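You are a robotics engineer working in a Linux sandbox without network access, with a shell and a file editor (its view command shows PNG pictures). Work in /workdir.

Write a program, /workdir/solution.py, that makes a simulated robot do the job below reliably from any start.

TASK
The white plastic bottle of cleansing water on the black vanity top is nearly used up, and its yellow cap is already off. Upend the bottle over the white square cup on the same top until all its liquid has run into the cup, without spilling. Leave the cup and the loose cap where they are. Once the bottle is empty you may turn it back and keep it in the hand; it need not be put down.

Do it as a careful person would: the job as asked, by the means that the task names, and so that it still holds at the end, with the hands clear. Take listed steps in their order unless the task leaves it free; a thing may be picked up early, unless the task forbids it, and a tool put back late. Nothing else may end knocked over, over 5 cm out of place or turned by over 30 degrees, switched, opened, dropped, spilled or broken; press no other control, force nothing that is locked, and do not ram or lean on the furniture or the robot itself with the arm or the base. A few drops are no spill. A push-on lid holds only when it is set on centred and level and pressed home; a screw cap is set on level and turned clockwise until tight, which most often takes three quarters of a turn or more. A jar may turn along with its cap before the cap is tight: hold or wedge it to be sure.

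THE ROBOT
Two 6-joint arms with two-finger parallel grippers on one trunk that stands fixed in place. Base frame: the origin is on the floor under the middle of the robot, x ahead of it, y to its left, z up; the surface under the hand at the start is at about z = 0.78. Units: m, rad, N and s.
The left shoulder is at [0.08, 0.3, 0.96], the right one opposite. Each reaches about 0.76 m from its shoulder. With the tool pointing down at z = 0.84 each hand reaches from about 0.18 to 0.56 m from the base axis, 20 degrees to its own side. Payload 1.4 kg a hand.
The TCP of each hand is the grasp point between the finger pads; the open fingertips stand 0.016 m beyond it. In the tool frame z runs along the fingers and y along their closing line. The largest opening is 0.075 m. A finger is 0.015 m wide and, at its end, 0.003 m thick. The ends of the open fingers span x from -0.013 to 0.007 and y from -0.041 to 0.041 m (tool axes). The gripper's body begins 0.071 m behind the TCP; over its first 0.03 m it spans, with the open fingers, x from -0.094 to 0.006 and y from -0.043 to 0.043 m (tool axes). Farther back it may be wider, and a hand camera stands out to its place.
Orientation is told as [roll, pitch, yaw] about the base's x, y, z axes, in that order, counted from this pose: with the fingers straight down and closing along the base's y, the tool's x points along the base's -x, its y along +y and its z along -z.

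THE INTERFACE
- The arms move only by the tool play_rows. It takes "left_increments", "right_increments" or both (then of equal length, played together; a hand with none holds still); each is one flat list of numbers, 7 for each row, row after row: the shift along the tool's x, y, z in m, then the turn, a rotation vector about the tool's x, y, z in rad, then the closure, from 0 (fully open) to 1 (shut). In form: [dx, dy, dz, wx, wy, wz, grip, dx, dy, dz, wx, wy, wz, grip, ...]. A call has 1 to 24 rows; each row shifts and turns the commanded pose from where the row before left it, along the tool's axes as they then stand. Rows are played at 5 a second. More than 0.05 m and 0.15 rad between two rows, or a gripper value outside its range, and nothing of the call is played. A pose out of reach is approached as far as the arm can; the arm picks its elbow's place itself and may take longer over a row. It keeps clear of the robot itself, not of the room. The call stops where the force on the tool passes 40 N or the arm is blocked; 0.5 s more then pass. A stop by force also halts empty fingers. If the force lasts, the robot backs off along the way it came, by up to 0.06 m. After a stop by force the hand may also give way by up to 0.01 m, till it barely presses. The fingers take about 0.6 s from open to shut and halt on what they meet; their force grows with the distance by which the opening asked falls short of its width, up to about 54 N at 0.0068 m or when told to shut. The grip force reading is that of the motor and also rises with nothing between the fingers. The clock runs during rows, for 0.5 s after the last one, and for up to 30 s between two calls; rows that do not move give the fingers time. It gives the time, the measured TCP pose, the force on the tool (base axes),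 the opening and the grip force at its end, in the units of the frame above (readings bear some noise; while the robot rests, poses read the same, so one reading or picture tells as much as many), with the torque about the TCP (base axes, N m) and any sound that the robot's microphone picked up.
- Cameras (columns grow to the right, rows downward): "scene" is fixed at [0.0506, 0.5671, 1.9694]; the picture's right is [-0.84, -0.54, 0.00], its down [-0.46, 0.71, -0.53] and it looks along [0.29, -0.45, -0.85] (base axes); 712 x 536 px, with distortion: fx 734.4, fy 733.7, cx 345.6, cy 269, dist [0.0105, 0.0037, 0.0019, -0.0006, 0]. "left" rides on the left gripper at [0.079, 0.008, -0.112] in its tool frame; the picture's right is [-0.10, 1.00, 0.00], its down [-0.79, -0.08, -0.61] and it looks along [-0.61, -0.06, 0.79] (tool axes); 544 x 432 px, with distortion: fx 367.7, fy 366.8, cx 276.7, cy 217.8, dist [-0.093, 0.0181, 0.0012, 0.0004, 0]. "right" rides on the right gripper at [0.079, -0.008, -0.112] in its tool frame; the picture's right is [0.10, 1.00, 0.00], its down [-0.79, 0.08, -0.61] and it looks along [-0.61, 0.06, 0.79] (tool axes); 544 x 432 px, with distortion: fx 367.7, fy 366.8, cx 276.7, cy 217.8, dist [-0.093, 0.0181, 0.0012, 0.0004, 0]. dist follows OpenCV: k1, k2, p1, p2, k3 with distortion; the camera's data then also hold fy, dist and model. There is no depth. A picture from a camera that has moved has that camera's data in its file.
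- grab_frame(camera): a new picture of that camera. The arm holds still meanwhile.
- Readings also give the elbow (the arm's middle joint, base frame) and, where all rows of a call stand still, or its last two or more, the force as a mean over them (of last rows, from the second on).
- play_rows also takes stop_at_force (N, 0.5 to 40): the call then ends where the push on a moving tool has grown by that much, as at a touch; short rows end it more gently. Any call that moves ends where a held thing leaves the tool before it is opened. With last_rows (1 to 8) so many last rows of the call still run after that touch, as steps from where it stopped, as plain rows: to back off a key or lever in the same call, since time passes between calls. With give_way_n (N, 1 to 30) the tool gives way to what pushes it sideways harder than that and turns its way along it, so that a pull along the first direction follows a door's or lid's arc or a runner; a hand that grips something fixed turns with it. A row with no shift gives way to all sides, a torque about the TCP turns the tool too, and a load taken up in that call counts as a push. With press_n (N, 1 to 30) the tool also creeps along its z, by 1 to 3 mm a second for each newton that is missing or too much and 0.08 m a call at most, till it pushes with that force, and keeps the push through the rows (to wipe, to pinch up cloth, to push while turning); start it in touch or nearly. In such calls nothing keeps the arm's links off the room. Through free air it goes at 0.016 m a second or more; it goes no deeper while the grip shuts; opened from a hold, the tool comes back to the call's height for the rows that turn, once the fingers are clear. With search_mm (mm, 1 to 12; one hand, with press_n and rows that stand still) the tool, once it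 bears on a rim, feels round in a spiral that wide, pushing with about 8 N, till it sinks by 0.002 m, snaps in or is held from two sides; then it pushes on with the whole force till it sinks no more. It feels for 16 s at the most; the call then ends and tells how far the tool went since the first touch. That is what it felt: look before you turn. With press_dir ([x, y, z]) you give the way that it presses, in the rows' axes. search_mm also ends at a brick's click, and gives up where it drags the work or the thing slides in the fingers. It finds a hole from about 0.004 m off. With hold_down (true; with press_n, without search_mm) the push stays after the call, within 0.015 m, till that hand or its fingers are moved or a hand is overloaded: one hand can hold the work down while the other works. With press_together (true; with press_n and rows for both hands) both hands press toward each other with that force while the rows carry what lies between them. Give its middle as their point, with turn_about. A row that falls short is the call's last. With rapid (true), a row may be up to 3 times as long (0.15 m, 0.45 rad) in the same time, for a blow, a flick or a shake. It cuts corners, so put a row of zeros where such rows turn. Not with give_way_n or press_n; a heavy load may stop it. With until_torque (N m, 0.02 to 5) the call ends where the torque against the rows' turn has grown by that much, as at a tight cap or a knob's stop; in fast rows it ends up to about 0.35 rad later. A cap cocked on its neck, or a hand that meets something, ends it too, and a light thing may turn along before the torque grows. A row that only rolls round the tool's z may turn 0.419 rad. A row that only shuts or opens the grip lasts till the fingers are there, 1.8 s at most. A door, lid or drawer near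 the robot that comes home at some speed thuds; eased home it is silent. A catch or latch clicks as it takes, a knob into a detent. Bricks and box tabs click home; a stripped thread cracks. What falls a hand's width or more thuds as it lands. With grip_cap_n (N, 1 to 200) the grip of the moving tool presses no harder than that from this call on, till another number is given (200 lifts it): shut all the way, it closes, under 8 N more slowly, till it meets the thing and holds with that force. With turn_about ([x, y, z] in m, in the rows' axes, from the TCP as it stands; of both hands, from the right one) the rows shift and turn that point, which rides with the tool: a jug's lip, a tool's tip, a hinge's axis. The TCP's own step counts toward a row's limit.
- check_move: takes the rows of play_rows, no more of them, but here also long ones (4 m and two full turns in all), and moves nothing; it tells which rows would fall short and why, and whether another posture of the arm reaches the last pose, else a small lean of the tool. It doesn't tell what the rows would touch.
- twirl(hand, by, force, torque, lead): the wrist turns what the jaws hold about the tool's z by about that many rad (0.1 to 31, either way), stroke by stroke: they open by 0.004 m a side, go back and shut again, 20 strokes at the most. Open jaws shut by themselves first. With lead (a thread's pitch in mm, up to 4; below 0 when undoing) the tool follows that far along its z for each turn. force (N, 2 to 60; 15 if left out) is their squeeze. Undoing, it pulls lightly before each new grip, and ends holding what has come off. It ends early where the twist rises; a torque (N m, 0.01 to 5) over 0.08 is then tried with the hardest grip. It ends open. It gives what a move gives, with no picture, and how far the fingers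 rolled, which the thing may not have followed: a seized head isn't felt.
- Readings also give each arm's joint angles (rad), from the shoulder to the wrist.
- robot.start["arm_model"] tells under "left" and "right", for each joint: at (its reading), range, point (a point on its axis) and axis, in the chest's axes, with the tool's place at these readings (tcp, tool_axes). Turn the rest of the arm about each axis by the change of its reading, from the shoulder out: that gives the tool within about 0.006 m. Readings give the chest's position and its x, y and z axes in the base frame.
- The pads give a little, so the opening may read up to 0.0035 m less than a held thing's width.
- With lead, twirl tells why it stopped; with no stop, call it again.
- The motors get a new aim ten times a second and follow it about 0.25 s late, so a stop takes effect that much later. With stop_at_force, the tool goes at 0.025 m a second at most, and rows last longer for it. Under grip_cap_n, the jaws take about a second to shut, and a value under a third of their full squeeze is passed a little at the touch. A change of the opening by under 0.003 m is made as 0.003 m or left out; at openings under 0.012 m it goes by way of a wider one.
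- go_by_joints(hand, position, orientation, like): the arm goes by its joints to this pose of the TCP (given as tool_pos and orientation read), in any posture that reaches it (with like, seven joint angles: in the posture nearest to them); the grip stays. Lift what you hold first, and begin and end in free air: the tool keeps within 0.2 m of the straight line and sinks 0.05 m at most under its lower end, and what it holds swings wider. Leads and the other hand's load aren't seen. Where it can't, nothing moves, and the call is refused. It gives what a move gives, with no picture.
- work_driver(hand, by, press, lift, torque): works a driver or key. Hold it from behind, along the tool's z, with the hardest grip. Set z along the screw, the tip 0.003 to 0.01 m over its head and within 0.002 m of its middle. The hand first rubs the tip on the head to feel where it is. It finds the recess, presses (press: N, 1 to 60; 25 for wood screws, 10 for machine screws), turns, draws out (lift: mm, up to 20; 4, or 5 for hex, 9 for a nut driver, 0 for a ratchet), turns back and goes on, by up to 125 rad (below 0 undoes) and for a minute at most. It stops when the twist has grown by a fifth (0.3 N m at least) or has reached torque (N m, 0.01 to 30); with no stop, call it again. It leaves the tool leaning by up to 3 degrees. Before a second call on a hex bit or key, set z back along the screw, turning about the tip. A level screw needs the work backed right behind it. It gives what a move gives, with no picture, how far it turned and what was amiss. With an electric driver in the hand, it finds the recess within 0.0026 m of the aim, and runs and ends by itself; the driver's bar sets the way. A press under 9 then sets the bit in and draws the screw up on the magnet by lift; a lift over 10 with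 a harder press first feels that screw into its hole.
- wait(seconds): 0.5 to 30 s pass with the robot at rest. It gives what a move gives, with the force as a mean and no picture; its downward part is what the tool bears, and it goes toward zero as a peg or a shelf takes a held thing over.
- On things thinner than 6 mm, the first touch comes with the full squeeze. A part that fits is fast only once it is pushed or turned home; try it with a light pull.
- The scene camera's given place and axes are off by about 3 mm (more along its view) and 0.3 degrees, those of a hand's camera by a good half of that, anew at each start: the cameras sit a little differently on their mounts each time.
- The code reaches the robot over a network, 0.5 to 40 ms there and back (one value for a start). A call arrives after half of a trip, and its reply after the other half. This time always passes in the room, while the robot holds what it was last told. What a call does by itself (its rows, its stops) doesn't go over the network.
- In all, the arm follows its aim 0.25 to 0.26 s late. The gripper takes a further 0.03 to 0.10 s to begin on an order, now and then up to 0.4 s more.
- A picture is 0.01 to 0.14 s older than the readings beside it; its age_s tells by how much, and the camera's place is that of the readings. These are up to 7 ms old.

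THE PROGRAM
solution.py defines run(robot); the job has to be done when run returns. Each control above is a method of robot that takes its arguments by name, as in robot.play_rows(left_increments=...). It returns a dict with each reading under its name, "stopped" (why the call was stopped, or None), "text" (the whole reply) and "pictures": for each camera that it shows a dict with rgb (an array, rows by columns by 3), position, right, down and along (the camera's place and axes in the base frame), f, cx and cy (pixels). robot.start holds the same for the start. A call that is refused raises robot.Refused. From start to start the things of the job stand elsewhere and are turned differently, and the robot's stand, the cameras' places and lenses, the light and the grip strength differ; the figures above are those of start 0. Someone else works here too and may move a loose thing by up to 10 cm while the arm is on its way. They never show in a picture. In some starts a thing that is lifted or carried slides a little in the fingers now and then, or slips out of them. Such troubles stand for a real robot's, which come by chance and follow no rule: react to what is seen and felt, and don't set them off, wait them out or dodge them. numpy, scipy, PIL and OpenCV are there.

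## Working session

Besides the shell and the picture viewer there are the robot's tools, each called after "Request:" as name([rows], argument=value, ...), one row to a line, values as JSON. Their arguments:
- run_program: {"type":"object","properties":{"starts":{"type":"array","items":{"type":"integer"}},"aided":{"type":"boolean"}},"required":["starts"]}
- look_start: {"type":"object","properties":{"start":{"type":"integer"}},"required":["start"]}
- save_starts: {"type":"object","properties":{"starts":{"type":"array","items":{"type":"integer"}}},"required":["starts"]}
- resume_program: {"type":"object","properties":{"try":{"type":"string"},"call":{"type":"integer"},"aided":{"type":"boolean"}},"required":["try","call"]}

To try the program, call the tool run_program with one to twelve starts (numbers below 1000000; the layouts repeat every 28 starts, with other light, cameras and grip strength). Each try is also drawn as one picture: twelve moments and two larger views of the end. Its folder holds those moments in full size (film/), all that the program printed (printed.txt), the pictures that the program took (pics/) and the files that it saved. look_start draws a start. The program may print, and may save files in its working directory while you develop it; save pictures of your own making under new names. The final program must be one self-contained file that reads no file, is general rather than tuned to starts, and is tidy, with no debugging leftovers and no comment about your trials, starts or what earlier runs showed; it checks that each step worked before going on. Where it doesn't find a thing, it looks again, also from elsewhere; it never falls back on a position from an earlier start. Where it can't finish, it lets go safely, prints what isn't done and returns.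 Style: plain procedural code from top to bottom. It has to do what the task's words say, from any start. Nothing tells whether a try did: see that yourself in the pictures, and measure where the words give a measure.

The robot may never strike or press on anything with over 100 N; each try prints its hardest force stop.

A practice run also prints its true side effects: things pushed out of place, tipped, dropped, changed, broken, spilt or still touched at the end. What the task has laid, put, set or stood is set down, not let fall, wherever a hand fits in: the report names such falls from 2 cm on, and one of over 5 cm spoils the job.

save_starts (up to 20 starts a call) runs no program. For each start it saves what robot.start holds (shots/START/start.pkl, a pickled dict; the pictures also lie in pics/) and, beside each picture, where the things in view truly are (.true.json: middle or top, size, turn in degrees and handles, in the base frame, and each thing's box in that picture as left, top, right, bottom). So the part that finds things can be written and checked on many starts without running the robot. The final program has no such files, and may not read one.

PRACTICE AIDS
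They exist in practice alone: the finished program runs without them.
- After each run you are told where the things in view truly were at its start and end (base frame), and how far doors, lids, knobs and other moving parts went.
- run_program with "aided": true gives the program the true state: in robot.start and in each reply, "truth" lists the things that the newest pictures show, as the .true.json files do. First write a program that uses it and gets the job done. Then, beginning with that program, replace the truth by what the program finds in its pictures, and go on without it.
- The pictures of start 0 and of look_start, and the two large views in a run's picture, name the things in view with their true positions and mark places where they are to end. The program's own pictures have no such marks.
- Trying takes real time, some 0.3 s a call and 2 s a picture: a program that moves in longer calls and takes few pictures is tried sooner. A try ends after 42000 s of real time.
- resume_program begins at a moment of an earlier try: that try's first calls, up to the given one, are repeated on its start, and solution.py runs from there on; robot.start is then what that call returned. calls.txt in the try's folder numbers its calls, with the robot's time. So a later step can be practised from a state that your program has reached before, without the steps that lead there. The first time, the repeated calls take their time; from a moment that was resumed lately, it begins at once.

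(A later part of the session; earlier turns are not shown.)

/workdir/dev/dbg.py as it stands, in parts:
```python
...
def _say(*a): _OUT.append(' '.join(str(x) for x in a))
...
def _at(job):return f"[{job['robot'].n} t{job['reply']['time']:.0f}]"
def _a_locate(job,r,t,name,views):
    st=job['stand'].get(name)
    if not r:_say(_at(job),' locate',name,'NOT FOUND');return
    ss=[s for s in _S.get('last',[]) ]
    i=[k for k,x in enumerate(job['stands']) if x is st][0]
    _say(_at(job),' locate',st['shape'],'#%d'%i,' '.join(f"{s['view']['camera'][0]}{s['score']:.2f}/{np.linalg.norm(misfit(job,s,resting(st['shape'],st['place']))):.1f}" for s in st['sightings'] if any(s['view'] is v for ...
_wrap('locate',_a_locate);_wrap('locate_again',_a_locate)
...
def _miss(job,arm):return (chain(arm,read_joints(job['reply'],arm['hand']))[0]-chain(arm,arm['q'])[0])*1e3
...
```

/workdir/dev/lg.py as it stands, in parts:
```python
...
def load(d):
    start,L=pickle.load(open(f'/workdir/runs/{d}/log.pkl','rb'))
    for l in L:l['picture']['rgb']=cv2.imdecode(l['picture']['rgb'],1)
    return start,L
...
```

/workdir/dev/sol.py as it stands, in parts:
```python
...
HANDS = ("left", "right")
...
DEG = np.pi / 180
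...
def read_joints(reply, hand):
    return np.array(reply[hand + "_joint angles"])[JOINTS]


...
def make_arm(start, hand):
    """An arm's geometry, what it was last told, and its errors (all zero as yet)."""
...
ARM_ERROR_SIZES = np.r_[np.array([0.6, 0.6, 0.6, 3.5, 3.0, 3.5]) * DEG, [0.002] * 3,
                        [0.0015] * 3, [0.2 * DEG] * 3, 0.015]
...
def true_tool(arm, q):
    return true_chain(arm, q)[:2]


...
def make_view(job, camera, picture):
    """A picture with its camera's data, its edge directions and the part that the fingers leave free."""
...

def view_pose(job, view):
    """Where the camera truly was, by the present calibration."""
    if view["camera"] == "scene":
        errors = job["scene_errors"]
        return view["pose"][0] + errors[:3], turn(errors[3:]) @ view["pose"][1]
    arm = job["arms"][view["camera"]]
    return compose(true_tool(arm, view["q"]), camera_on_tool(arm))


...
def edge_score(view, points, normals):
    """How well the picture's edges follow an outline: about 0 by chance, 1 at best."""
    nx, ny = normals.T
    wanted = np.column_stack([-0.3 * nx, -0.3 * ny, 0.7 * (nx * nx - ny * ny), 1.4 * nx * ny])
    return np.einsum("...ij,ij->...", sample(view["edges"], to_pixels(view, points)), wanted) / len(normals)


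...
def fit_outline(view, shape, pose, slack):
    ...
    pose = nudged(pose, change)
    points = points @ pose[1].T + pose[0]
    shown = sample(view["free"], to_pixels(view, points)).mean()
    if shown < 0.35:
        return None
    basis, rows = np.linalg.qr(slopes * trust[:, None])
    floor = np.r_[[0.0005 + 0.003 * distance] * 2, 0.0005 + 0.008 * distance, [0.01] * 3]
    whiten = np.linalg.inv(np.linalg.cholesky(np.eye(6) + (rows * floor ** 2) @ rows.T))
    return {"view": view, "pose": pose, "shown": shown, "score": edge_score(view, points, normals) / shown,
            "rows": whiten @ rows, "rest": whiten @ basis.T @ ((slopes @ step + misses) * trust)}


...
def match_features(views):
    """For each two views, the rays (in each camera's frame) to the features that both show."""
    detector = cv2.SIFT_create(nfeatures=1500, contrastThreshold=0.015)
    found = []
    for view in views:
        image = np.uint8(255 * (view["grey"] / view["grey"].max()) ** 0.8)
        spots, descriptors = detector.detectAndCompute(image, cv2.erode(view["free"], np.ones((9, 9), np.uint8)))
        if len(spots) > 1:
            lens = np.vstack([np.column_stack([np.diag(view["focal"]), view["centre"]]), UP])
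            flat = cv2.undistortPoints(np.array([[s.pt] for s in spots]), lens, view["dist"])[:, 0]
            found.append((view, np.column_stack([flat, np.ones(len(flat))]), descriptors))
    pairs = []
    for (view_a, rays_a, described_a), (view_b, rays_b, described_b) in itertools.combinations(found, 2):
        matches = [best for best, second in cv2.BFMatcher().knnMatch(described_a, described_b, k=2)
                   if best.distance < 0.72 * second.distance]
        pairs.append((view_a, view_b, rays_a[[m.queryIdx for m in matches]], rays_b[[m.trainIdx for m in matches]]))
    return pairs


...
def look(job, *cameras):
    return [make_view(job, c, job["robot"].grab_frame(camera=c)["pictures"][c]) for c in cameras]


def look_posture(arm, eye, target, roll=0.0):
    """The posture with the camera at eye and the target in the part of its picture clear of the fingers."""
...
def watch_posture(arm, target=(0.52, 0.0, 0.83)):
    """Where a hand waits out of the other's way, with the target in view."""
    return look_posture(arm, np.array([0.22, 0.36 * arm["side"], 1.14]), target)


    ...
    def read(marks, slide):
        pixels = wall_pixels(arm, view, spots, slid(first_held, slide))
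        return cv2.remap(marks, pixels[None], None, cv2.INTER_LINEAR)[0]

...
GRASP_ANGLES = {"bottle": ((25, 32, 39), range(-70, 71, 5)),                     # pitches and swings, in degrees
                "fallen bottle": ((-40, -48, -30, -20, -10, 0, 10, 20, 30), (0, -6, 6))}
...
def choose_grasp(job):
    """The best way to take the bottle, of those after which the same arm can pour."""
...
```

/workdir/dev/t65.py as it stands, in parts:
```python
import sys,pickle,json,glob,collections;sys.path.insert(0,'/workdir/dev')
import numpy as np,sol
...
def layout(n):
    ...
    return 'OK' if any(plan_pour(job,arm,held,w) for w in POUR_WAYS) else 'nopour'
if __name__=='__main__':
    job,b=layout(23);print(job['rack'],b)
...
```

Request:
run_program(starts=[145,153,155,156,157,158,159,160])

```text
start 145: the program ran to its end; ended at 156 s after 104 calls; force stops 0; side effects: none; picture: runs/044_start145/film.png
truly, at the start (base frame, m): micellar water bottle middle [0.681, -0.02, 0.846], turned 171.0 degrees; square cup middle [0.5, -0.014, 0.826], turned -3.0 degrees; blush palette lid middle [0.504, -0.275, 0.662], turned to -0.0 degrees (shut 0.0, open 130.0); wide vanity drawer middle [0.572, -0.357, 0.682], slid to 0.024 (shut 0.0, open 0.281); contour palette lid middle [0.513, -0.425, 0.662], turned to -0.0 degrees (shut 0.0, open 130.0); glass plate middle [0.657, -0.509, 0.782], turned -88.0 degrees; lid middle [0.74, -0.09, 0.789], turned -90.0 degrees; top vanity drawer middle [0.592, -0.018, 0.653], slid to 0.0 (shut 0.0, open 0.281)
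truly, at the end (base frame, m): micellar water bottle middle [0.68, -0.017, 0.846], turned 178.0 degrees; square cup middle [0.5, -0.014, 0.826], turned -3.0 degrees
truly, parts that move: blush palette lid turns from 0 (shut) to 130 (open) degrees: -0 at the start, -0 to -0 on the way, -0 at the end; wide vanity drawer slides from 0 (shut) to 281 (open) mm: 24 at the start, 24 to 24 on the way, 24 at the end; contour palette lid turns from 0 (shut) to 130 (open) degrees: -0 at the start, -0 to -0 on the way, -0 at the end; top vanity drawer slides from 0 (shut) to 281 (open) mm: 0 at the start, 0 to 0 on the way, 0 at the end; trinket box lid turns from 0 (shut) to 95 (open) degrees: -0 at the start, -0 to -0 on the way, -0 at the end; palette lid turns from 0 (shut) to 130 (open) degrees: -0 at the start, -0 to -0 on the way, -0 at the end; lash case lid turns from 0 (shut) to 100 (open) degrees: -0 at the start, -0 to -0 on the way, -0 at the end
Done: the bottle was upended over the cup and has drained.

start 153: the program ran to its end; ended at 155 s after 101 calls; force stops 0; side effects: none; picture: runs/044_start153/film.png
truly, at the start (base frame, m): micellar water bottle middle [0.504, -0.006, 0.846], turned 2.0 degrees; square cup middle [0.572, 0.193, 0.826], turned -166.0 degrees; contour palette lid middle [0.513, -0.325, 0.662], turned to -0.0 degrees (shut 0.0, open 130.0); wide vanity drawer middle [0.572, -0.257, 0.682], slid to 0.024 (shut 0.0, open 0.281); blush palette lid middle [0.504, -0.175, 0.662], turned to -0.0 degrees (shut 0.0, open 130.0); glass plate middle [0.657, -0.409, 0.782], turned -88.0 degrees; top vanity drawer middle [0.592, 0.082, 0.653], slid to 0.0 (shut 0.0, open 0.281); end vanity drawer middle [0.598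, -0.624, 0.682], slid to 0.0 (shut 0.0, open 0.281)
truly, at the end (base frame, m): micellar water bottle middle [0.504, -0.008, 0.847], turned 10.0 degrees; square cup middle [0.572, 0.193, 0.826], turned -166.0 degrees
truly, parts that move: contour palette lid turns from 0 (shut) to 130 (open) degrees: -0 at the start, -0 to -0 on the way, -0 at the end; wide vanity drawer slides from 0 (shut) to 281 (open) mm: 24 at the start, 24 to 24 on the way, 24 at the end; blush palette lid turns from 0 (shut) to 130 (open) degrees: -0 at the start, -0 to -0 on the way, -0 at the end; top vanity drawer slides from 0 (shut) to 281 (open) mm: 0 at the start, 0 to 0 on the way, 0 at the end; end vanity drawer slides from 0 (shut) to 281 (open) mm: 0 at the start, 0 to 0 on the way, 0 at the end; second vanity drawer slides from 0 (shut) to 281 (open) mm: 0 at the start, 0 to 0 on the way, 0 at the end; palette lid turns from 0 (shut) to 130 (open) degrees: -0 at the start, -0 to -0 on the way, -0 at the end; lash case lid turns from 0 (shut) to 100 (open) degrees: -0 at the start, -0 to -0 on the way, -0 at the end
Done: the bottle was upended over the cup and has drained.

start 155: the program ran to its end; ended at 140 s after 93 calls; force stops 0; side effects: none; picture: runs/044_start155/film.png
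truly, at the start (base frame, m): micellar water bottle middle [0.491, -0.013, 0.846], turned -12.0 degrees; square cup middle [0.633, 0.13, 0.826], turned 26.0 degrees; wide vanity drawer middle [0.522, -0.307, 0.682], slid to 0.024 (shut 0.0, open 0.281); blush palette lid middle [0.454, -0.225, 0.662], turned to -0.0 degrees (shut 0.0, open 130.0); contour palette lid middle [0.463, -0.375, 0.662], turned to -0.0 degrees (shut 0.0, open 130.0); glass plate middle [0.607, -0.459, 0.782], turned -88.0 degrees; top vanity drawer middle [0.542, 0.032, 0.653], slid to 0.0 (shut 0.0, open 0.281); lid middle [0.69, -0.04, 0.789], turned -90.0 degrees; foundation cap middle [0.792, 0.158, 0.911], turned -90.0 degrees; foundation bottle middle [0.792, 0.158, 0.862], turned -90.0 degrees; wedge perfume bottle middle [0.817, -0.232, 0.822], turned -90.0 degrees; cuticle oil cap middle [0.816, -0.191, 0.864], turned -90.0 degrees; cuticle oil bottle middle [0.816, -0.191, 0.834], turned -90.0 degrees; water jug middle [0.51, 0.71, 0.83], turned -70.0 degrees; concealer tube cap middle [0.796, 0.106, 0.913], turned -90.0 degrees; serum cap middle [0.79, -0.089, 0.906], turned -90.0 degrees
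truly, at the end (base frame, m): micellar water bottle middle [0.491, -0.014, 0.846], turned -12.0 degrees; square cup middle [0.633, 0.13, 0.826], turned 26.0 degrees
truly, parts that move: wide vanity drawer slides from 0 (shut) to 281 (open) mm: 24 at the start, 24 to 24 on the way, 24 at the end; blush palette lid turns from 0 (shut) to 130 (open) degrees: -0 at the start, -0 to -0 on the way, -0 at the end; contour palette lid turns from 0 (shut) to 130 (open) degrees: -0 at the start, -0 to -0 on the way, -0 at the end; top vanity drawer slides from 0 (shut) to 281 (open) mm: 0 at the start, 0 to 0 on the way, 0 at the end; mirror colour key slides from 0 (shut) to 2 (open) mm: -0 at the start, -0 to -0 on the way, -0 at the end; mirror power key slides from 0 (shut) to 2 (open) mm: -0 at the start, -0 to -0 on the way, -0 at the end; trinket box lid turns from 0 (shut) to 95 (open) degrees: -0 at the start, -0 to -0 on the way, -0 at the end; palette lid turns from 0 (shut) to 130 (open) degrees: -0 at the start, -0 to -0 on the way, -0 at the end
Done: the bottle was upended over the cup and has drained.

start 156: the program ran to its end; ended at 159 s after 102 calls; force stops 0; side effects: none; picture: runs/044_start156/film.png
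truly, at the start (base frame, m): micellar water bottle middle [0.618, 0.081, 0.846], turned -77.0 degrees; square cup middle [0.531, 0.03, 0.826], turned -166.0 degrees; glass plate middle [0.557, -0.409, 0.782], turned -88.0 degrees; wide vanity drawer middle [0.472, -0.257, 0.682], slid to 0.024 (shut 0.0, open 0.281); contour palette lid middle [0.413, -0.325, 0.662], turned to -0.0 degrees (shut 0.0, open 130.0); contour palette middle [0.413, -0.325, 0.653], turned -99.0 degrees; blush palette lid middle [0.404, -0.175, 0.662], turned to -0.0 degrees (shut 0.0, open 130.0); blush palette middle [0.404, -0.175, 0.653], turned -84.0 degrees; top vanity drawer middle [0.492, 0.082, 0.653], slid to 0.0 (shut 0.0, open 0.281); foundation cap middle [0.742, 0.208, 0.911], turned -90.0 degrees; foundation bottle middle [0.742, 0.208, 0.862], turned -90.0 degrees; mirror colour key middle [0.747, -0.37, 0.789], slid to -0.0 (shut 0.0, open 0.002); concealer tube cap middle [0.746, 0.156, 0.913], turned -90.0 degrees; mirror power key middle [0.747, -0.406, 0.789], slid to -0.0 (shut 0.0, open 0.002); lid middle [0.64, 0.01, 0.789], turned -90.0 degrees; mirror dimmer key middle [0.747, -0.442, 0.789], slid to -0.0 (shut 0.0, open 0.002)
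truly, at the end (base frame, m): micellar water bottle middle [0.603, 0.071, 0.846], turned -84.0 degrees; square cup middle [0.531, 0.03, 0.826], turned -166.0 degrees; glass plate middle [0.557, -0.409, 0.782], turned -88.0 degrees; wide vanity drawer middle [0.472, -0.257, 0.682], slid to 0.024 (shut 0.0, open 0.281)
truly, parts that move: wide vanity drawer slides from 0 (shut) to 281 (open) mm: 24 at the start, 24 to 24 on the way, 24 at the end; contour palette lid turns from 0 (shut) to 130 (open) degrees: -0 at the start, -0 to -0 on the way, -0 at the end; blush palette lid turns from 0 (shut) to 130 (open) degrees: -0 at the start, -0 to -0 on the way, -0 at the end; top vanity drawer slides from 0 (shut) to 281 (open) mm: 0 at the start, 0 to 0 on the way, 0 at the end; mirror colour key slides from 0 (shut) to 2 (open) mm: -0 at the start, -0 to -0 on the way, -0 at the end; mirror power key slides from 0 (shut) to 2 (open) mm: -0 at the start, -0 to -0 on the way, -0 at the end; mirror dimmer key slides from 0 (shut) to 2 (open) mm: -0 at the start, -0 to -0 on the way, -0 at the end; end vanity drawer slides from 0 (shut) to 281 (open) mm: 0 at the start, 0 to 0 on the way, 0 at the end
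Done: the bottle was upended over the cup and has drained.

start 157: the program ran to its end; ended at 157 s after 106 calls; force stops 0; side effects: none; picture: runs/044_start157/film.png
truly, at the start (base frame, m): micellar water bottle middle [0.632, -0.061, 0.846], turned -158.0 degrees; square cup middle [0.433, 0.104, 0.826], turned -36.0 degrees; wide vanity drawer middle [0.472, -0.257, 0.682], slid to 0.024 (shut 0.0, open 0.281); glass plate middle [0.557, -0.409, 0.782], turned -88.0 degrees; top vanity drawer middle [0.492, 0.082, 0.653], slid to 0.0 (shut 0.0, open 0.281); foundation cap middle [0.742, 0.208, 0.911], turned -90.0 degrees; foundation bottle middle [0.742, 0.208, 0.862], turned -90.0 degrees; concealer tube cap middle [0.746, 0.156, 0.913], turned -90.0 degrees; lid middle [0.64, 0.01, 0.789], turned -90.0 degrees; concealer tube middle [0.746, 0.126, 0.866], turned -90.0 degrees; end vanity drawer middle [0.498, -0.624, 0.682], slid to 0.0 (shut 0.0, open 0.281); cuticle oil cap middle [0.766, -0.141, 0.864], turned -90.0 degrees; cuticle oil bottle middle [0.766, -0.141, 0.834], turned -90.0 degrees; blush stick cap middle [0.746, 0.077, 0.897], turned -90.0 degrees; blush stick middle [0.746, 0.077, 0.856], turned -90.0 degrees; eye pencil middle [0.748, 0.106, 1.026], turned -90.0 degrees
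truly, at the end (base frame, m): micellar water bottle middle [0.631, -0.057, 0.847], turned -169.0 degrees; square cup middle [0.433, 0.104, 0.826], turned -36.0 degrees; glass plate middle [0.557, -0.409, 0.782], turned -88.0 degrees; wide vanity drawer middle [0.472, -0.257, 0.682], slid to 0.024 (shut 0.0, open 0.281)
truly, parts that move: wide vanity drawer slides from 0 (shut) to 281 (open) mm: 24 at the start, 24 to 24 on the way, 24 at the end; top vanity drawer slides from 0 (shut) to 281 (open) mm: 0 at the start, 0 to 0 on the way, 0 at the end; end vanity drawer slides from 0 (shut) to 281 (open) mm: 0 at the start, 0 to 0 on the way, 0 at the end; blush palette lid turns from 0 (shut) to 130 (open) degrees: -0 at the start, -0 to -0 on the way, -0 at the end; mirror colour key slides from 0 (shut) to 2 (open) mm: -0 at the start, -0 to -0 on the way, -0 at the end; mirror power key slides from 0 (shut) to 2 (open) mm: -0 at the start, -0 to -0 on the way, -0 at the end; mirror dimmer key slides from 0 (shut) to 2 (open) mm: -0 at the start, -0 to -0 on the way, -0 at the end; lash case lid turns from 0 (shut) to 100 (open) degrees: -0 at the start, -0 to -0 on the way, -0 at the end
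Done: the bottle was upended over the cup and has drained.

start 158: the program ran to its end; ended at 146 s after 95 calls; force stops 0; side effects: none; picture: runs/044_start158/film.png
truly, at the start (base frame, m): micellar water bottle middle [0.671, -0.035, 0.846], turned 9.0 degrees; square cup middle [0.564, 0.103, 0.826], turned 29.0 degrees; blush palette lid middle [0.504, -0.275, 0.662], turned to -0.0 degrees (shut 0.0, open 130.0); wide vanity drawer middle [0.572, -0.357, 0.682], slid to 0.024 (shut 0.0, open 0.281); contour palette lid middle [0.513, -0.425, 0.662], turned to -0.0 degrees (shut 0.0, open 130.0); glass plate middle [0.657, -0.509, 0.782], turned -88.0 degrees; water jug middle [0.56, 0.66, 0.83], turned -70.0 degrees; lid middle [0.74, -0.09, 0.789], turned -90.0 degrees; top vanity drawer middle [0.592, -0.018, 0.653], slid to 0.0 (shut 0.0, open 0.281); rinsing bowl middle [0.385, 0.735, 0.825], turned -90.0 degrees
truly, at the end (base frame, m): micellar water bottle middle [0.671, -0.033, 0.846], turned 9.0 degrees; square cup middle [0.564, 0.103, 0.826], turned 29.0 degrees
truly, parts that move: blush palette lid turns from 0 (shut) to 130 (open) degrees: -0 at the start, -0 to -0 on the way, -0 at the end; wide vanity drawer slides from 0 (shut) to 281 (open) mm: 24 at the start, 24 to 24 on the way, 24 at the end; contour palette lid turns from 0 (shut) to 130 (open) degrees: -0 at the start, -0 to -0 on the way, -0 at the end; top vanity drawer slides from 0 (shut) to 281 (open) mm: 0 at the start, 0 to 0 on the way, 0 at the end; trinket box lid turns from 0 (shut) to 95 (open) degrees: -0 at the start, -0 to -0 on the way, -0 at the end; palette lid turns from 0 (shut) to 130 (open) degrees: -0 at the start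, -0 to -0 on the way, -0 at the end
Done: the bottle was upended over the cup and has drained.

start 159: the program ran to its end; ended at 148 s after 97 calls; force stops 0; side effects: none; picture: runs/044_start159/film.png
truly, at the start (base frame, m): micellar water bottle middle [0.53, -0.105, 0.846], turned -14.0 degrees; square cup middle [0.553, 0.105, 0.826], turned -148.0 degrees; blush palette lid middle [0.504, -0.275, 0.662], turned to -0.0 degrees (shut 0.0, open 130.0); wide vanity drawer middle [0.572, -0.357, 0.682], slid to 0.024 (shut 0.0, open 0.281); contour palette lid middle [0.513, -0.425, 0.662], turned to -0.0 degrees (shut 0.0, open 130.0); glass plate middle [0.657, -0.509, 0.782], turned -88.0 degrees; lid middle [0.74, -0.09, 0.789], turned -90.0 degrees; top vanity drawer middle [0.592, -0.018, 0.653], slid to 0.0 (shut 0.0, open 0.281)
truly, at the end (base frame, m): micellar water bottle middle [0.541, -0.101, 0.846], turned -7.0 degrees; square cup middle [0.553, 0.105, 0.826], turned -148.0 degrees
truly, parts that move: blush palette lid turns from 0 (shut) to 130 (open) degrees: -0 at the start, -0 to -0 on the way, -0 at the end; wide vanity drawer slides from 0 (shut) to 281 (open) mm: 24 at the start, 24 to 24 on the way, 24 at the end; contour palette lid turns from 0 (shut) to 130 (open) degrees: -0 at the start, -0 to -0 on the way, -0 at the end; top vanity drawer slides from 0 (shut) to 281 (open) mm: 0 at the start, 0 to 0 on the way, 0 at the end; second vanity drawer slides from 0 (shut) to 281 (open) mm: 0 at the start, 0 to 0 on the way, 0 at the end; palette lid turns from 0 (shut) to 130 (open) degrees: -0 at the start, -0 to -0 on the way, -0 at the end; lash case lid turns from 0 (shut) to 100 (open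) degrees: -0 at the start, -0 to -0 on the way, -0 at the end; trinket box lid turns from 0 (shut) to 95 (open) degrees: -0 at the start, -0 to -0 on the way, -0 at the end
Done: the bottle was upended over the cup and has drained.

start 160: the program ran to its end; ended at 184 s after 115 calls; force stops 0; side effects: none; picture: runs/044_start160/film.png
truly, at the start (base frame, m): micellar water bottle middle [0.388, -0.067, 0.846], turned 171.0 degrees; square cup middle [0.595, 0.12, 0.826], turned -90.0 degrees; wide vanity drawer middle [0.472, -0.307, 0.682], slid to 0.024 (shut 0.0, open 0.281); contour palette lid middle [0.413, -0.375, 0.662], turned to -0.0 degrees (shut 0.0, open 130.0); blush palette lid middle [0.404, -0.225, 0.662], turned to -0.0 degrees (shut 0.0, open 130.0); contour palette middle [0.413, -0.375, 0.653], turned -99.0 degrees; blush palette middle [0.404, -0.225, 0.653], turned -84.0 degrees; glass plate middle [0.557, -0.459, 0.782], turned -88.0 degrees; top vanity drawer middle [0.492, 0.032, 0.653], slid to 0.0 (shut 0.0, open 0.281); lid middle [0.64, -0.04, 0.789], turned -90.0 degrees; foundation cap middle [0.742, 0.158, 0.911], turned -90.0 degrees; foundation bottle middle [0.742, 0.158, 0.862], turned -90.0 degrees; mirror colour key middle [0.747, -0.42, 0.789], slid to -0.0 (shut 0.0, open 0.002); wedge perfume bottle middle [0.767, -0.232, 0.822], turned -90.0 degrees; cuticle oil cap middle [0.766, -0.191, 0.864], turned -90.0 degrees; cuticle oil bottle middle [0.766, -0.191, 0.834], turned -90.0 degrees
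truly, at the end (base frame, m): micellar water bottle middle [0.387, -0.068, 0.847], turned 170.0 degrees; square cup middle [0.595, 0.12, 0.826], turned -90.0 degrees
truly, parts that move: wide vanity drawer slides from 0 (shut) to 281 (open) mm: 24 at the start, 24 to 24 on the way, 24 at the end; contour palette lid turns from 0 (shut) to 130 (open) degrees: -0 at the start, -0 to -0 on the way, -0 at the end; blush palette lid turns from 0 (shut) to 130 (open) degrees: -0 at the start, -0 to -0 on the way, -0 at the end; top vanity drawer slides from 0 (shut) to 281 (open) mm: 0 at the start, 0 to 0 on the way, 0 at the end; mirror colour key slides from 0 (shut) to 2 (open) mm: -0 at the start, -0 to -0 on the way, -0 at the end; mirror power key slides from 0 (shut) to 2 (open) mm: -0 at the start, -0 to -0 on the way, -0 at the end; trinket box lid turns from 0 (shut) to 95 (open) degrees: -0 at the start, -0 to -0 on the way, -0 at the end; lash case lid turns from 0 (shut) to 100 (open) degrees: -0 at the start, -0 to -0 on the way, -0 at the end
Trouble: neither hand can take the bottle and upend it over the cup
Done: the bottle was upended over the cup and has drained.
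```

```bash
cd /workdir && cat > dev/t75.py <<'E'
import sys;sys.path.insert(0,'/workdir/dev')
from t65 import *
from multiprocessing import Pool
def make(n,seed):
    job,b=layout(n);job['stand']['bottle']={'shape':'bottle','place':np.r_[b,.78,0]};rng=np.random.default_rng(seed)
    for a in job['arms'].values():
        a['errors']=rng.normal(size=16)*ARM_ERROR_SIZES*np.r_[1,1,1,.8,.8,.8,[1]*10];a['q']=watch_posture(a)
    job['rack']=job['rack']+rng.normal(size=2)*[.005,.02]
    return job
def one(a):
    n,seed,h,P=a;sol.GRASP_HEIGHT=h;sol.GRASP_ANGLES['bottle']=(P,range(-70,71,10))
    try:g=choose_grasp(make(n,seed))
    except RuntimeError:return '.'
    return ('LlX' if g['arm']['hand']=='left' else 'RrY')[min(P.index(round(g['pitch']/DEG)),2)]
if __name__=='__main__':
    N=eval(sys.argv[2]);K=int(sys.argv[3])
    for h,P in eval(sys.argv[1]):
        R=Pool(2).map(one,[(n,s,h,P) for n in N for s in range(K)],1)
        print(h,P,' '.join(f"{n}:{''.join(R[i*K:i*K+K])}" for i,n in enumerate(N)),flush=True)
E
cat src/p*.py > dev/sol.py; export OMP_NUM_THREADS=1 OPENBLAS_NUM_THREADS=1; time python dev/t75.py "[(.078,(20,28,36)),(.065,(25,32,39))]" "[20]" 24; python - <<'E'
import sys,pickle,resource;sys.path.insert(0,'/workdir/dev')
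from lg import *
print('after imports MB',resource.getrusage(0).ru_maxrss/1e3)
start=pickle.load(open('/workdir/shots/20/start.pkl','rb'))
job={'reply':start,'arms':{h:make_arm(start,h) for h in HANDS}}
for c in ('left','scene'):
    v=make_view(job,c,start['pictures'][c]);print(c,sum(x.nbytes for x in v.values() if hasattr(x,'nbytes'))/1e6,'MB a view')
E
```

```text
after imports MB 95.952
left 6.110328 MB a view
scene 9.540872 MB a viewmultiprocessing.pool.RemoteTraceback: 
"""
Traceback (most recent call last):
  File "/workdir/dev/t75.py", line 12, in one
    try:g=choose_grasp(make(n,seed))
          ~~~~~~~~~~~~^^^^^^^^^^^^^^
  File "/workdir/dev/sol.py", line 1031, in choose_grasp
    grasps = cheapest_first(plan_grasp(job, arm, swing * DEG, pitch) for swing in swings)
  File "/workdir/dev/sol.py", line 1002, in cheapest_first
    return sorted(filter(None, plans), key=lambda plan: plan["cost"])
  File "/workdir/dev/sol.py", line 1031, in <genexpr>
    grasps = cheapest_first(plan_grasp(job, arm, swing * DEG, pitch) for swing in swings)
                            ~~~~~~~~~~^^^^^^^^^^^^^^^^^^^^^^^^^^^^^^
  File "/workdir/dev/sol.py", line 934, in plan_grasp
    room = min(clearance(job, arm, [watch_posture(arm), *postures[:2]], things=THINGS),
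               ~~~~~~~~~^^^^^^^^^^^^^^^^^^^^^^^^^^^^^^^^^^^^^^^^^^^^^^^^^^^^^^^^^^^^^^
  File "/workdir/dev/sol.py", line 890, in clearance
    for q in between(postures, 5):
             ~~~~~~~^^^^^^^^^^^^^
  File "/workdir/dev/sol.py", line 157, in between
    legs = [np.linspace(a, b, count, endpoint=False) for a, b in zip(postures, postures[1:])]
            ~~~~~~~~~~~^^^^^^^^^^^^^^^^^^^^^^^^^^^^^
TypeError: unsupported operand type(s) for -: 'float' and 'NoneType'
"""

The above exception was the direct cause of the following exception:

Traceback (most recent call last):
  File "/workdir/dev/t75.py", line 18, in <module>
    R=Pool(2).map(one,[(n,s,h,P) for n in N for s in range(K)],1)
TypeError: unsupported operand type(s) for -: 'float' and 'NoneType'

real	0m13.123s
user	0m24.052s
sys	0m0.148s
```

```bash
cd /workdir && python - <<'E'
import glob,cv2,numpy as np
rows=[]
for d in ('044_start156','044_start159','043_start148'):
    P=sorted(glob.glob(f'/workdir/runs/{d}/pics/*.png'));W=[l.split() for l in open(f'/workdir/runs/{d}/calls.txt')]
    h=P[-4].split('_')[-1];own=[p for p in P if p.endswith(h)]
    first=[p for p in own if int(p.split('/')[-1][:3])>33 and not any(abs(int(q.split('/')[-1][:3])-int(p.split('/')[-1][:3]))==1 for q in P)][0]
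    ims=[]
    for p in [first]+own[-5:-1]:
        im=cv2.imread(p)[::-1,::-1][:,70:470];im=cv2.resize(im,(260,281),interpolation=cv2.INTER_AREA);cv2.putText(im,f"{d[-3:]} {p.split('/')[-1][:-4]}",(4,18),0,.55,(0,255,255),2);ims.append(im)
    rows.append(np.hstack(ims))
cv2.imwrite('/workdir/pics/v.png',np.vstack(rows))
E
```

```text
(no output)
```

View /workdir/pics/v.png

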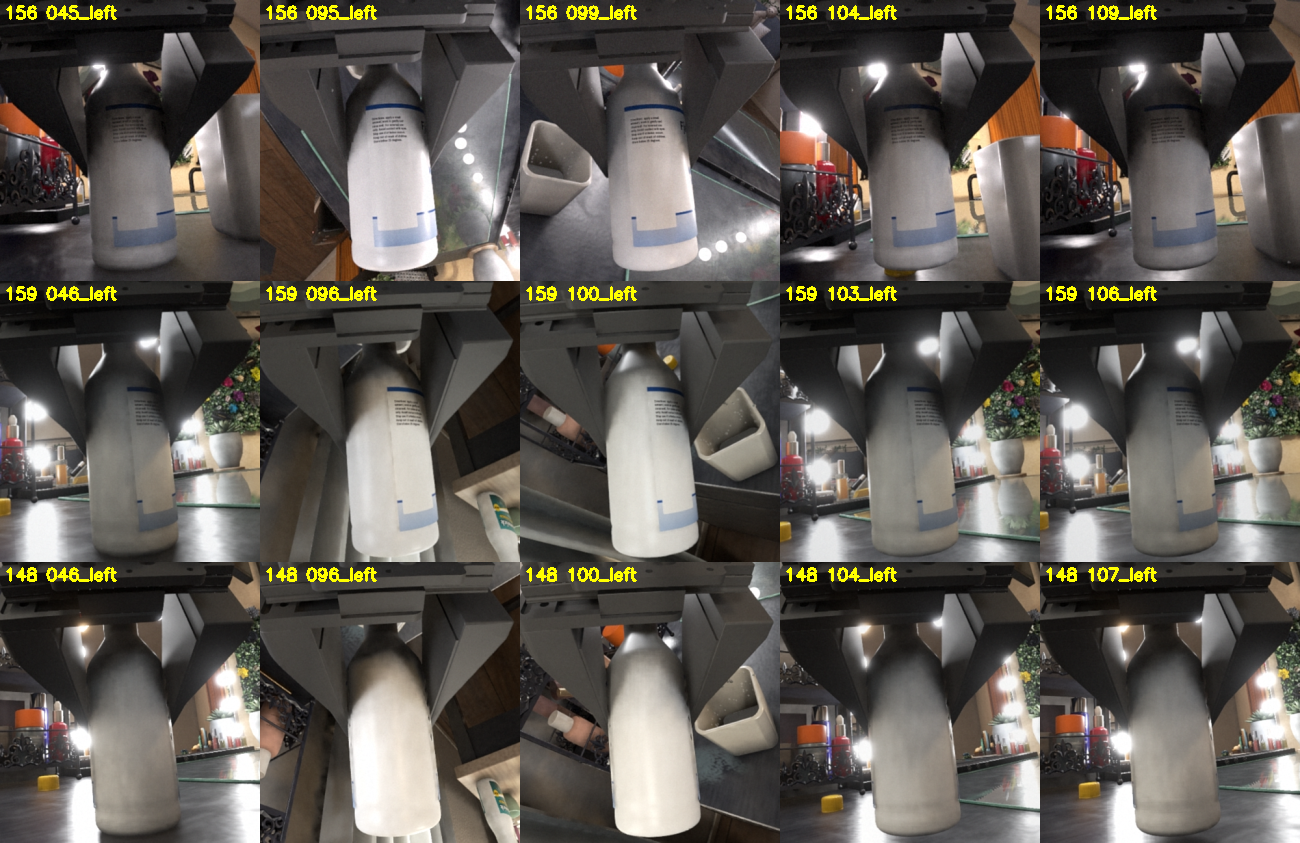

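```bash
cd /workdir && cat > dev/t76.py <<'E'
import sys;sys.path.insert(0,'/workdir/dev')
from t75 import *
np.set_printoptions(precision=2,suppress=True,linewidth=200)
job,b=layout(20);arm=job['arms']['left'];print('range',arm['low'],arm['high'],'\nwatch',watch_posture(arm))
H=pickle.load(open('/workdir/dev/holds.pkl','rb'))
E=np.array(list({h['run'].split('_')[1]:h['frames'][0]['errors'] for h in H}.values()))
print('real errors deg sd',E[:,:6].std(0)/DEG,'max',np.abs(E[:,:6]).max(0)/DEG,len(E))
rng=np.random.default_rng(0);bad=[];Q=[]
for i in range(1500):
    arm=job['arms'][HANDS[i%2]];arm['errors']=rng.normal(size=16)*ARM_ERROR_SIZES*np.r_[1,1,1,.8,.8,.8,[1]*10]
    q=watch_posture(arm)
    if q is None:bad.append(arm['errors'][:6]/DEG)
    else:Q.append(q)
print(len(bad),'of 1500 None; mean errors',np.mean(bad,0),'\n',np.array(bad[:5]),'\nq min',np.min(Q,0),'max',np.max(Q,0))
M=[]
for h in {h['run'].split('_')[1]:h for h in H}.values():
    a=dict(h['arm']);a['errors']=h['frames'][0]['errors'];q=watch_posture(a);M.append(np.minimum(q-a['low']-.06,a['high']-.06-q))
print('real margins',np.min(M,0))
E
export OMP_NUM_THREADS=1 OPENBLAS_NUM_THREADS=1; python dev/t76.py; cat dev/x8.py
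```

```text
range [-2.58 -1.54  0.03 -1.54  0.03 -2.06] [3.02 2.06 3.05 1.54 3.11 2.06] 
watch [-0.04 -0.26  1.63  1.38  1.11 -0.72]
real errors deg sd [0.31 0.14 0.2  1.83 1.35 2.89] max [0.77 0.5  0.37 4.34 2.76 5.9 ] 38
12 of 1500 None; mean errors [-0.45 -0.64 -0.11 -6.98  0.12 -0.45] 
 [[-0.44 -0.38 -1.03 -7.94 -0.13  6.62]
 [-0.75 -0.34  0.48 -7.31  2.35  3.74]
 [-0.72  0.08 -0.02 -6.99  1.14 -0.53]
 [-0.13 -0.46  0.   -7.83  0.28 -2.41]
 [-0.78 -0.32 -0.63 -5.02 -0.22 -7.58]] 
q min [-0.17 -0.39  1.52  1.27  0.94 -0.95] max [ 0.09 -0.12  1.73  1.48  1.29 -0.56]
real margins [2.45 1.16 1.33 0.07 0.96 1.19]

def _true(job,tag):
    if 'bottle' in _S:
        look(job,'scene');b=_S['bottle'];_say('PD',tag,_at(job),np.array(b['centre'])*1e3,'tilt',b.get('tilt'),'yaw',b.get('yaw'))
_sg=set_grip
def set_grip(job,arm,closure,**o):
    on=_S.get('pd')==arm['hand'] and arm['grip']>.5 and closure==0
    if on:_true(job,'before open');_say('PD miss',_miss(job,arm),job['reply'][arm['hand']+'_wrist_force'])
    _sg(job,arm,closure,**o)
_pa=put_away
def put_away(job,arm):
    _S['pd']=arm['hand'];_pa(job,arm)
    v=look(job,*HANDS,'scene');_say('PD end sightings',[(s['view']['camera'],round(s['score'],2)) for s in sight(job,v,'bottle',arm['stood'],.016)],_S.get('bottle',{}).get('centre'),_S.get('bottle',{}).get('tilt'))
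```

```bash
cd /workdir && python - <<'E'
import glob
def sub(old,new):
    n=0
    for p in glob.glob('/workdir/src/p*.py'):
        s=open(p).read()
        if old in s:n+=s.count(old);open(p,'w').write(s.replace(old,new))
    assert n==1,(old,n)
sub('''    return look_posture(arm, np.array([0.22, 0.36 * arm["side"], 1.14]), target)
''','''    postures = (look_posture(arm, np.array([0.22, 0.36 * arm["side"], z]), target) for z in (1.14, 1.11, 1.08, 1.05))
    return next((q for q in postures if q is not None), None)
''')
sub('''def view_pose(job, view):''','''def viewpoint(view):
    """A view without its pictures: what view_pose needs."""
    return {key: view.get(key) for key in ("camera", "pose", "q")}


def view_pose(job, view):''')
sub('''    return {"view": view, "pose": pose, "shown": shown, "score": edge_score(view, points, normals) / shown,
''','''    return {"view": viewpoint(view), "pose": pose, "shown": shown, "score": edge_score(view, points, normals) / shown,
''')
sub('''found.append((view, np.column_stack(''','''found.append((viewpoint(view), np.column_stack(''')
E
cat src/p*.py > dev/sol.py; grep -n '"view"\]' dev/sol.py; sed -i "s/any(s\['view'\] is v for v in views)/any(s['view']['pose'] is v['pose'] for v in views)/" dev/dbg.py
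export OMP_NUM_THREADS=1 OPENBLAS_NUM_THREADS=1; sed -i 's/np.r_\[1,1,1,.8,.8,.8,\[1\]\*10\]$/np.r_[1,1,1,1.2,1.2,1.2,[1]*10]/' dev/t76.py; python dev/t76.py 2>&1 | grep -a "None"; sed -i 's/np.r_\[1,1,1,.8,.8,.8,\[1\]\*10\]/np.r_[.6,.4,.4,.65,.6,.9,[.6]*10]/' dev/t75.py;  time python dev/t75.py "[(.078,(20,28,36)),(.065,(25,32,39))]" "[20]" 24
```

```text
423:    seen = seen_from(view_pose(job, sighting["view"]), pose)
0 of 1500 None; mean errors nan 
0.078 (20, 28, 36) 20:LLLLLLLLLLLLLLLLLLLLLLLL
0.065 (25, 32, 39) 20:LLLLLLLLLLLLLLLLLLLLLLLL
real	0m26.105s
user	0m50.194s
sys	0m0.167s
```

```bash
cd /workdir && cat > dev/x11.py <<'E'

def _true(job,tag):
    if 'bottle' in _S:
        look(job,'scene');b=_S['bottle'];h=_S['pd'];a=job['arms'][h];t=true_tool(a,read_joints(job['reply'],h))
        _say('PD',tag,_at(job),np.array(b['centre'])*1e3,'tilt',b.get('tilt'),'yaw',b.get('yaw'),'tool',t[0]*1e3,'miss',_miss(job,a),'trim',a['trim']/DEG,job['reply'][h+'_wrist_force'],'w',job['reply'][h+'_gripper_width'])
_play2=play
def play(job,arm,postures,**o):
    _play2(job,arm,postures,**o)
    if _S.get('pd')==arm['hand']:_true(job,f"{_sys._getframe(1).f_code.co_name}<{_sys._getframe(2).f_code.co_name}")
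_cb=carry_back
def carry_back(job,arm):
    r=_cb(job,arm);_S['pd']=arm['hand'];_say('PD aim',r[0]*1e3);_true(job,'above');return r
_r3=run
def run(robot):
    _r3(robot);import resource,builtins;builtins.print('MB',resource.getrusage(0).ru_maxrss//1000)
E
cat dev/sol.py dev/dbg.py dev/x11.py > solution.py
```

```text
(no output)
```

Request:
run_program(starts=[160,156,159,148], aided=true)

```text
start 160: the program ran to its end; ended at 145 s after 103 calls; force stops 0; side effects: none; picture: runs/045_start160/film.png
truly, at the start (base frame, m): micellar water bottle middle [0.388, -0.067, 0.846], turned 171.0 degrees; square cup middle [0.595, 0.12, 0.826], turned -90.0 degrees; wide vanity drawer middle [0.472, -0.307, 0.682], slid to 0.024 (shut 0.0, open 0.281); contour palette lid middle [0.413, -0.375, 0.662], turned to -0.0 degrees (shut 0.0, open 130.0); blush palette lid middle [0.404, -0.225, 0.662], turned to -0.0 degrees (shut 0.0, open 130.0); contour palette middle [0.413, -0.375, 0.653], turned -99.0 degrees; blush palette middle [0.404, -0.225, 0.653], turned -84.0 degrees; glass plate middle [0.557, -0.459, 0.782], turned -88.0 degrees; top vanity drawer middle [0.492, 0.032, 0.653], slid to 0.0 (shut 0.0, open 0.281); lid middle [0.64, -0.04, 0.789], turned -90.0 degrees; foundation cap middle [0.742, 0.158, 0.911], turned -90.0 degrees; foundation bottle middle [0.742, 0.158, 0.862], turned -90.0 degrees; mirror colour key middle [0.747, -0.42, 0.789], slid to -0.0 (shut 0.0, open 0.002); wedge perfume bottle middle [0.767, -0.232, 0.822], turned -90.0 degrees; cuticle oil cap middle [0.766, -0.191, 0.864], turned -90.0 degrees; cuticle oil bottle middle [0.766, -0.191, 0.834], turned -90.0 degrees
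truly, at the end (base frame, m): micellar water bottle middle [0.388, -0.068, 0.846], turned 170.0 degrees; square cup middle [0.595, 0.12, 0.826], turned -90.0 degrees
truly, parts that move: wide vanity drawer slides from 0 (shut) to 281 (open) mm: 24 at the start, 24 to 24 on the way, 24 at the end; contour palette lid turns from 0 (shut) to 130 (open) degrees: -0 at the start, -0 to -0 on the way, -0 at the end; blush palette lid turns from 0 (shut) to 130 (open) degrees: -0 at the start, -0 to -0 on the way, -0 at the end; top vanity drawer slides from 0 (shut) to 281 (open) mm: 0 at the start, 0 to 0 on the way, 0 at the end; mirror colour key slides from 0 (shut) to 2 (open) mm: -0 at the start, -0 to -0 on the way, -0 at the end; mirror power key slides from 0 (shut) to 2 (open) mm: -0 at the start, -0 to -0 on the way, -0 at the end; trinket box lid turns from 0 (shut) to 95 (open) degrees: -0 at the start, -0 to -0 on the way, -0 at the end; lash case lid turns from 0 (shut) to 100 (open) degrees: -0 at the start, -0 to -0 on the way, -0 at the end
Done: the bottle was upended over the cup and has drained.
MB 286

start 156: the program ran to its end; ended at 169 s after 120 calls; force stops 0; side effects: none; picture: runs/045_start156/film.png
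truly, at the start (base frame, m): micellar water bottle middle [0.618, 0.081, 0.846], turned -77.0 degrees; square cup middle [0.531, 0.03, 0.826], turned -166.0 degrees; glass plate middle [0.557, -0.409, 0.782], turned -88.0 degrees; wide vanity drawer middle [0.472, -0.257, 0.682], slid to 0.024 (shut 0.0, open 0.281); contour palette lid middle [0.413, -0.325, 0.662], turned to -0.0 degrees (shut 0.0, open 130.0); contour palette middle [0.413, -0.325, 0.653], turned -99.0 degrees; blush palette lid middle [0.404, -0.175, 0.662], turned to -0.0 degrees (shut 0.0, open 130.0); blush palette middle [0.404, -0.175, 0.653], turned -84.0 degrees; top vanity drawer middle [0.492, 0.082, 0.653], slid to 0.0 (shut 0.0, open 0.281); foundation cap middle [0.742, 0.208, 0.911], turned -90.0 degrees; foundation bottle middle [0.742, 0.208, 0.862], turned -90.0 degrees; mirror colour key middle [0.747, -0.37, 0.789], slid to -0.0 (shut 0.0, open 0.002); concealer tube cap middle [0.746, 0.156, 0.913], turned -90.0 degrees; mirror power key middle [0.747, -0.406, 0.789], slid to -0.0 (shut 0.0, open 0.002); lid middle [0.64, 0.01, 0.789], turned -90.0 degrees; mirror dimmer key middle [0.747, -0.442, 0.789], slid to -0.0 (shut 0.0, open 0.002)
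truly, at the end (base frame, m): micellar water bottle middle [0.619, 0.081, 0.847], turned -80.0 degrees; square cup middle [0.531, 0.03, 0.826], turned -166.0 degrees; glass plate middle [0.557, -0.409, 0.782], turned -88.0 degrees; black perfume bottle middle [0.733, 0.162, 1.177], turned -90.0 degrees
truly, parts that move: wide vanity drawer slides from 0 (shut) to 281 (open) mm: 24 at the start, 24 to 24 on the way, 24 at the end; contour palette lid turns from 0 (shut) to 130 (open) degrees: -0 at the start, -0 to -0 on the way, -0 at the end; blush palette lid turns from 0 (shut) to 130 (open) degrees: -0 at the start, -0 to -0 on the way, -0 at the end; top vanity drawer slides from 0 (shut) to 281 (open) mm: 0 at the start, 0 to 0 on the way, 0 at the end; mirror colour key slides from 0 (shut) to 2 (open) mm: -0 at the start, -0 to -0 on the way, -0 at the end; mirror power key slides from 0 (shut) to 2 (open) mm: -0 at the start, -0 to -0 on the way, -0 at the end; mirror dimmer key slides from 0 (shut) to 2 (open) mm: -0 at the start, -0 to -0 on the way, -0 at the end; end vanity drawer slides from 0 (shut) to 281 (open) mm: 0 at the start, 0 to 0 on the way, 0 at the end
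Done: the bottle was upended over the cup and has drained.
MB 233

start 159: the program ran to its end; ended at 150 s after 107 calls; force stops 0; side effects: none; picture: runs/045_start159/film.png
truly, at the start (base frame, m): micellar water bottle middle [0.53, -0.105, 0.846], turned -14.0 degrees; square cup middle [0.553, 0.105, 0.826], turned -148.0 degrees; blush palette lid middle [0.504, -0.275, 0.662], turned to -0.0 degrees (shut 0.0, open 130.0); wide vanity drawer middle [0.572, -0.357, 0.682], slid to 0.024 (shut 0.0, open 0.281); contour palette lid middle [0.513, -0.425, 0.662], turned to -0.0 degrees (shut 0.0, open 130.0); glass plate middle [0.657, -0.509, 0.782], turned -88.0 degrees; lid middle [0.74, -0.09, 0.789], turned -90.0 degrees; top vanity drawer middle [0.592, -0.018, 0.653], slid to 0.0 (shut 0.0, open 0.281)
truly, at the end (base frame, m): micellar water bottle middle [0.528, -0.107, 0.846], turned -14.0 degrees; square cup middle [0.553, 0.105, 0.826], turned -148.0 degrees
truly, parts that move: blush palette lid turns from 0 (shut) to 130 (open) degrees: -0 at the start, -0 to -0 on the way, -0 at the end; wide vanity drawer slides from 0 (shut) to 281 (open) mm: 24 at the start, 24 to 24 on the way, 24 at the end; contour palette lid turns from 0 (shut) to 130 (open) degrees: -0 at the start, -0 to -0 on the way, -0 at the end; top vanity drawer slides from 0 (shut) to 281 (open) mm: 0 at the start, 0 to 0 on the way, 0 at the end; second vanity drawer slides from 0 (shut) to 281 (open) mm: 0 at the start, 0 to 0 on the way, 0 at the end; palette lid turns from 0 (shut) to 130 (open) degrees: -0 at the start, -0 to -0 on the way, -0 at the end; lash case lid turns from 0 (shut) to 100 (open) degrees: -0 at the start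, -0 to -0 on the way, -0 at the end; trinket box lid turns from 0 (shut) to 95 (open) degrees: -0 at the start, -0 to -0 on the way, -0 at the end
Done: the bottle was upended over the cup and has drained.
MB 233

start 148: the program ran to its end; ended at 145 s after 106 calls; force stops 0; side effects: none; picture: runs/045_start148/film.png
truly, at the start (base frame, m): micellar water bottle middle [0.521, 0.022, 0.846], turned 56.0 degrees; square cup middle [0.607, 0.145, 0.826], turned -158.0 degrees; contour palette lid middle [0.513, -0.325, 0.662], turned to -0.0 degrees (shut 0.0, open 130.0); wide vanity drawer middle [0.572, -0.257, 0.682], slid to 0.024 (shut 0.0, open 0.281); blush palette lid middle [0.504, -0.175, 0.662], turned to -0.0 degrees (shut 0.0, open 130.0); glass plate middle [0.657, -0.409, 0.782], turned -88.0 degrees; top vanity drawer middle [0.592, 0.082, 0.653], slid to 0.0 (shut 0.0, open 0.281); end vanity drawer middle [0.598, -0.624, 0.682], slid to 0.0 (shut 0.0, open 0.281)
truly, at the end (base frame, m): micellar water bottle middle [0.511, 0.01, 0.846], turned 68.0 degrees; square cup middle [0.607, 0.145, 0.826], turned -158.0 degrees
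truly, parts that move: contour palette lid turns from 0 (shut) to 130 (open) degrees: -0 at the start, -0 to -0 on the way, -0 at the end; wide vanity drawer slides from 0 (shut) to 281 (open) mm: 24 at the start, 24 to 24 on the way, 24 at the end; blush palette lid turns from 0 (shut) to 130 (open) degrees: -0 at the start, -0 to -0 on the way, -0 at the end; top vanity drawer slides from 0 (shut) to 281 (open) mm: 0 at the start, 0 to 0 on the way, 0 at the end; end vanity drawer slides from 0 (shut) to 281 (open) mm: 0 at the start, 0 to 0 on the way, 0 at the end; second vanity drawer slides from 0 (shut) to 281 (open) mm: 0 at the start, 0 to 0 on the way, 0 at the end; palette lid turns from 0 (shut) to 130 (open) degrees: -0 at the start, -0 to -0 on the way, -0 at the end
Done: the bottle was upended over the cup and has drained.
MB 282
```

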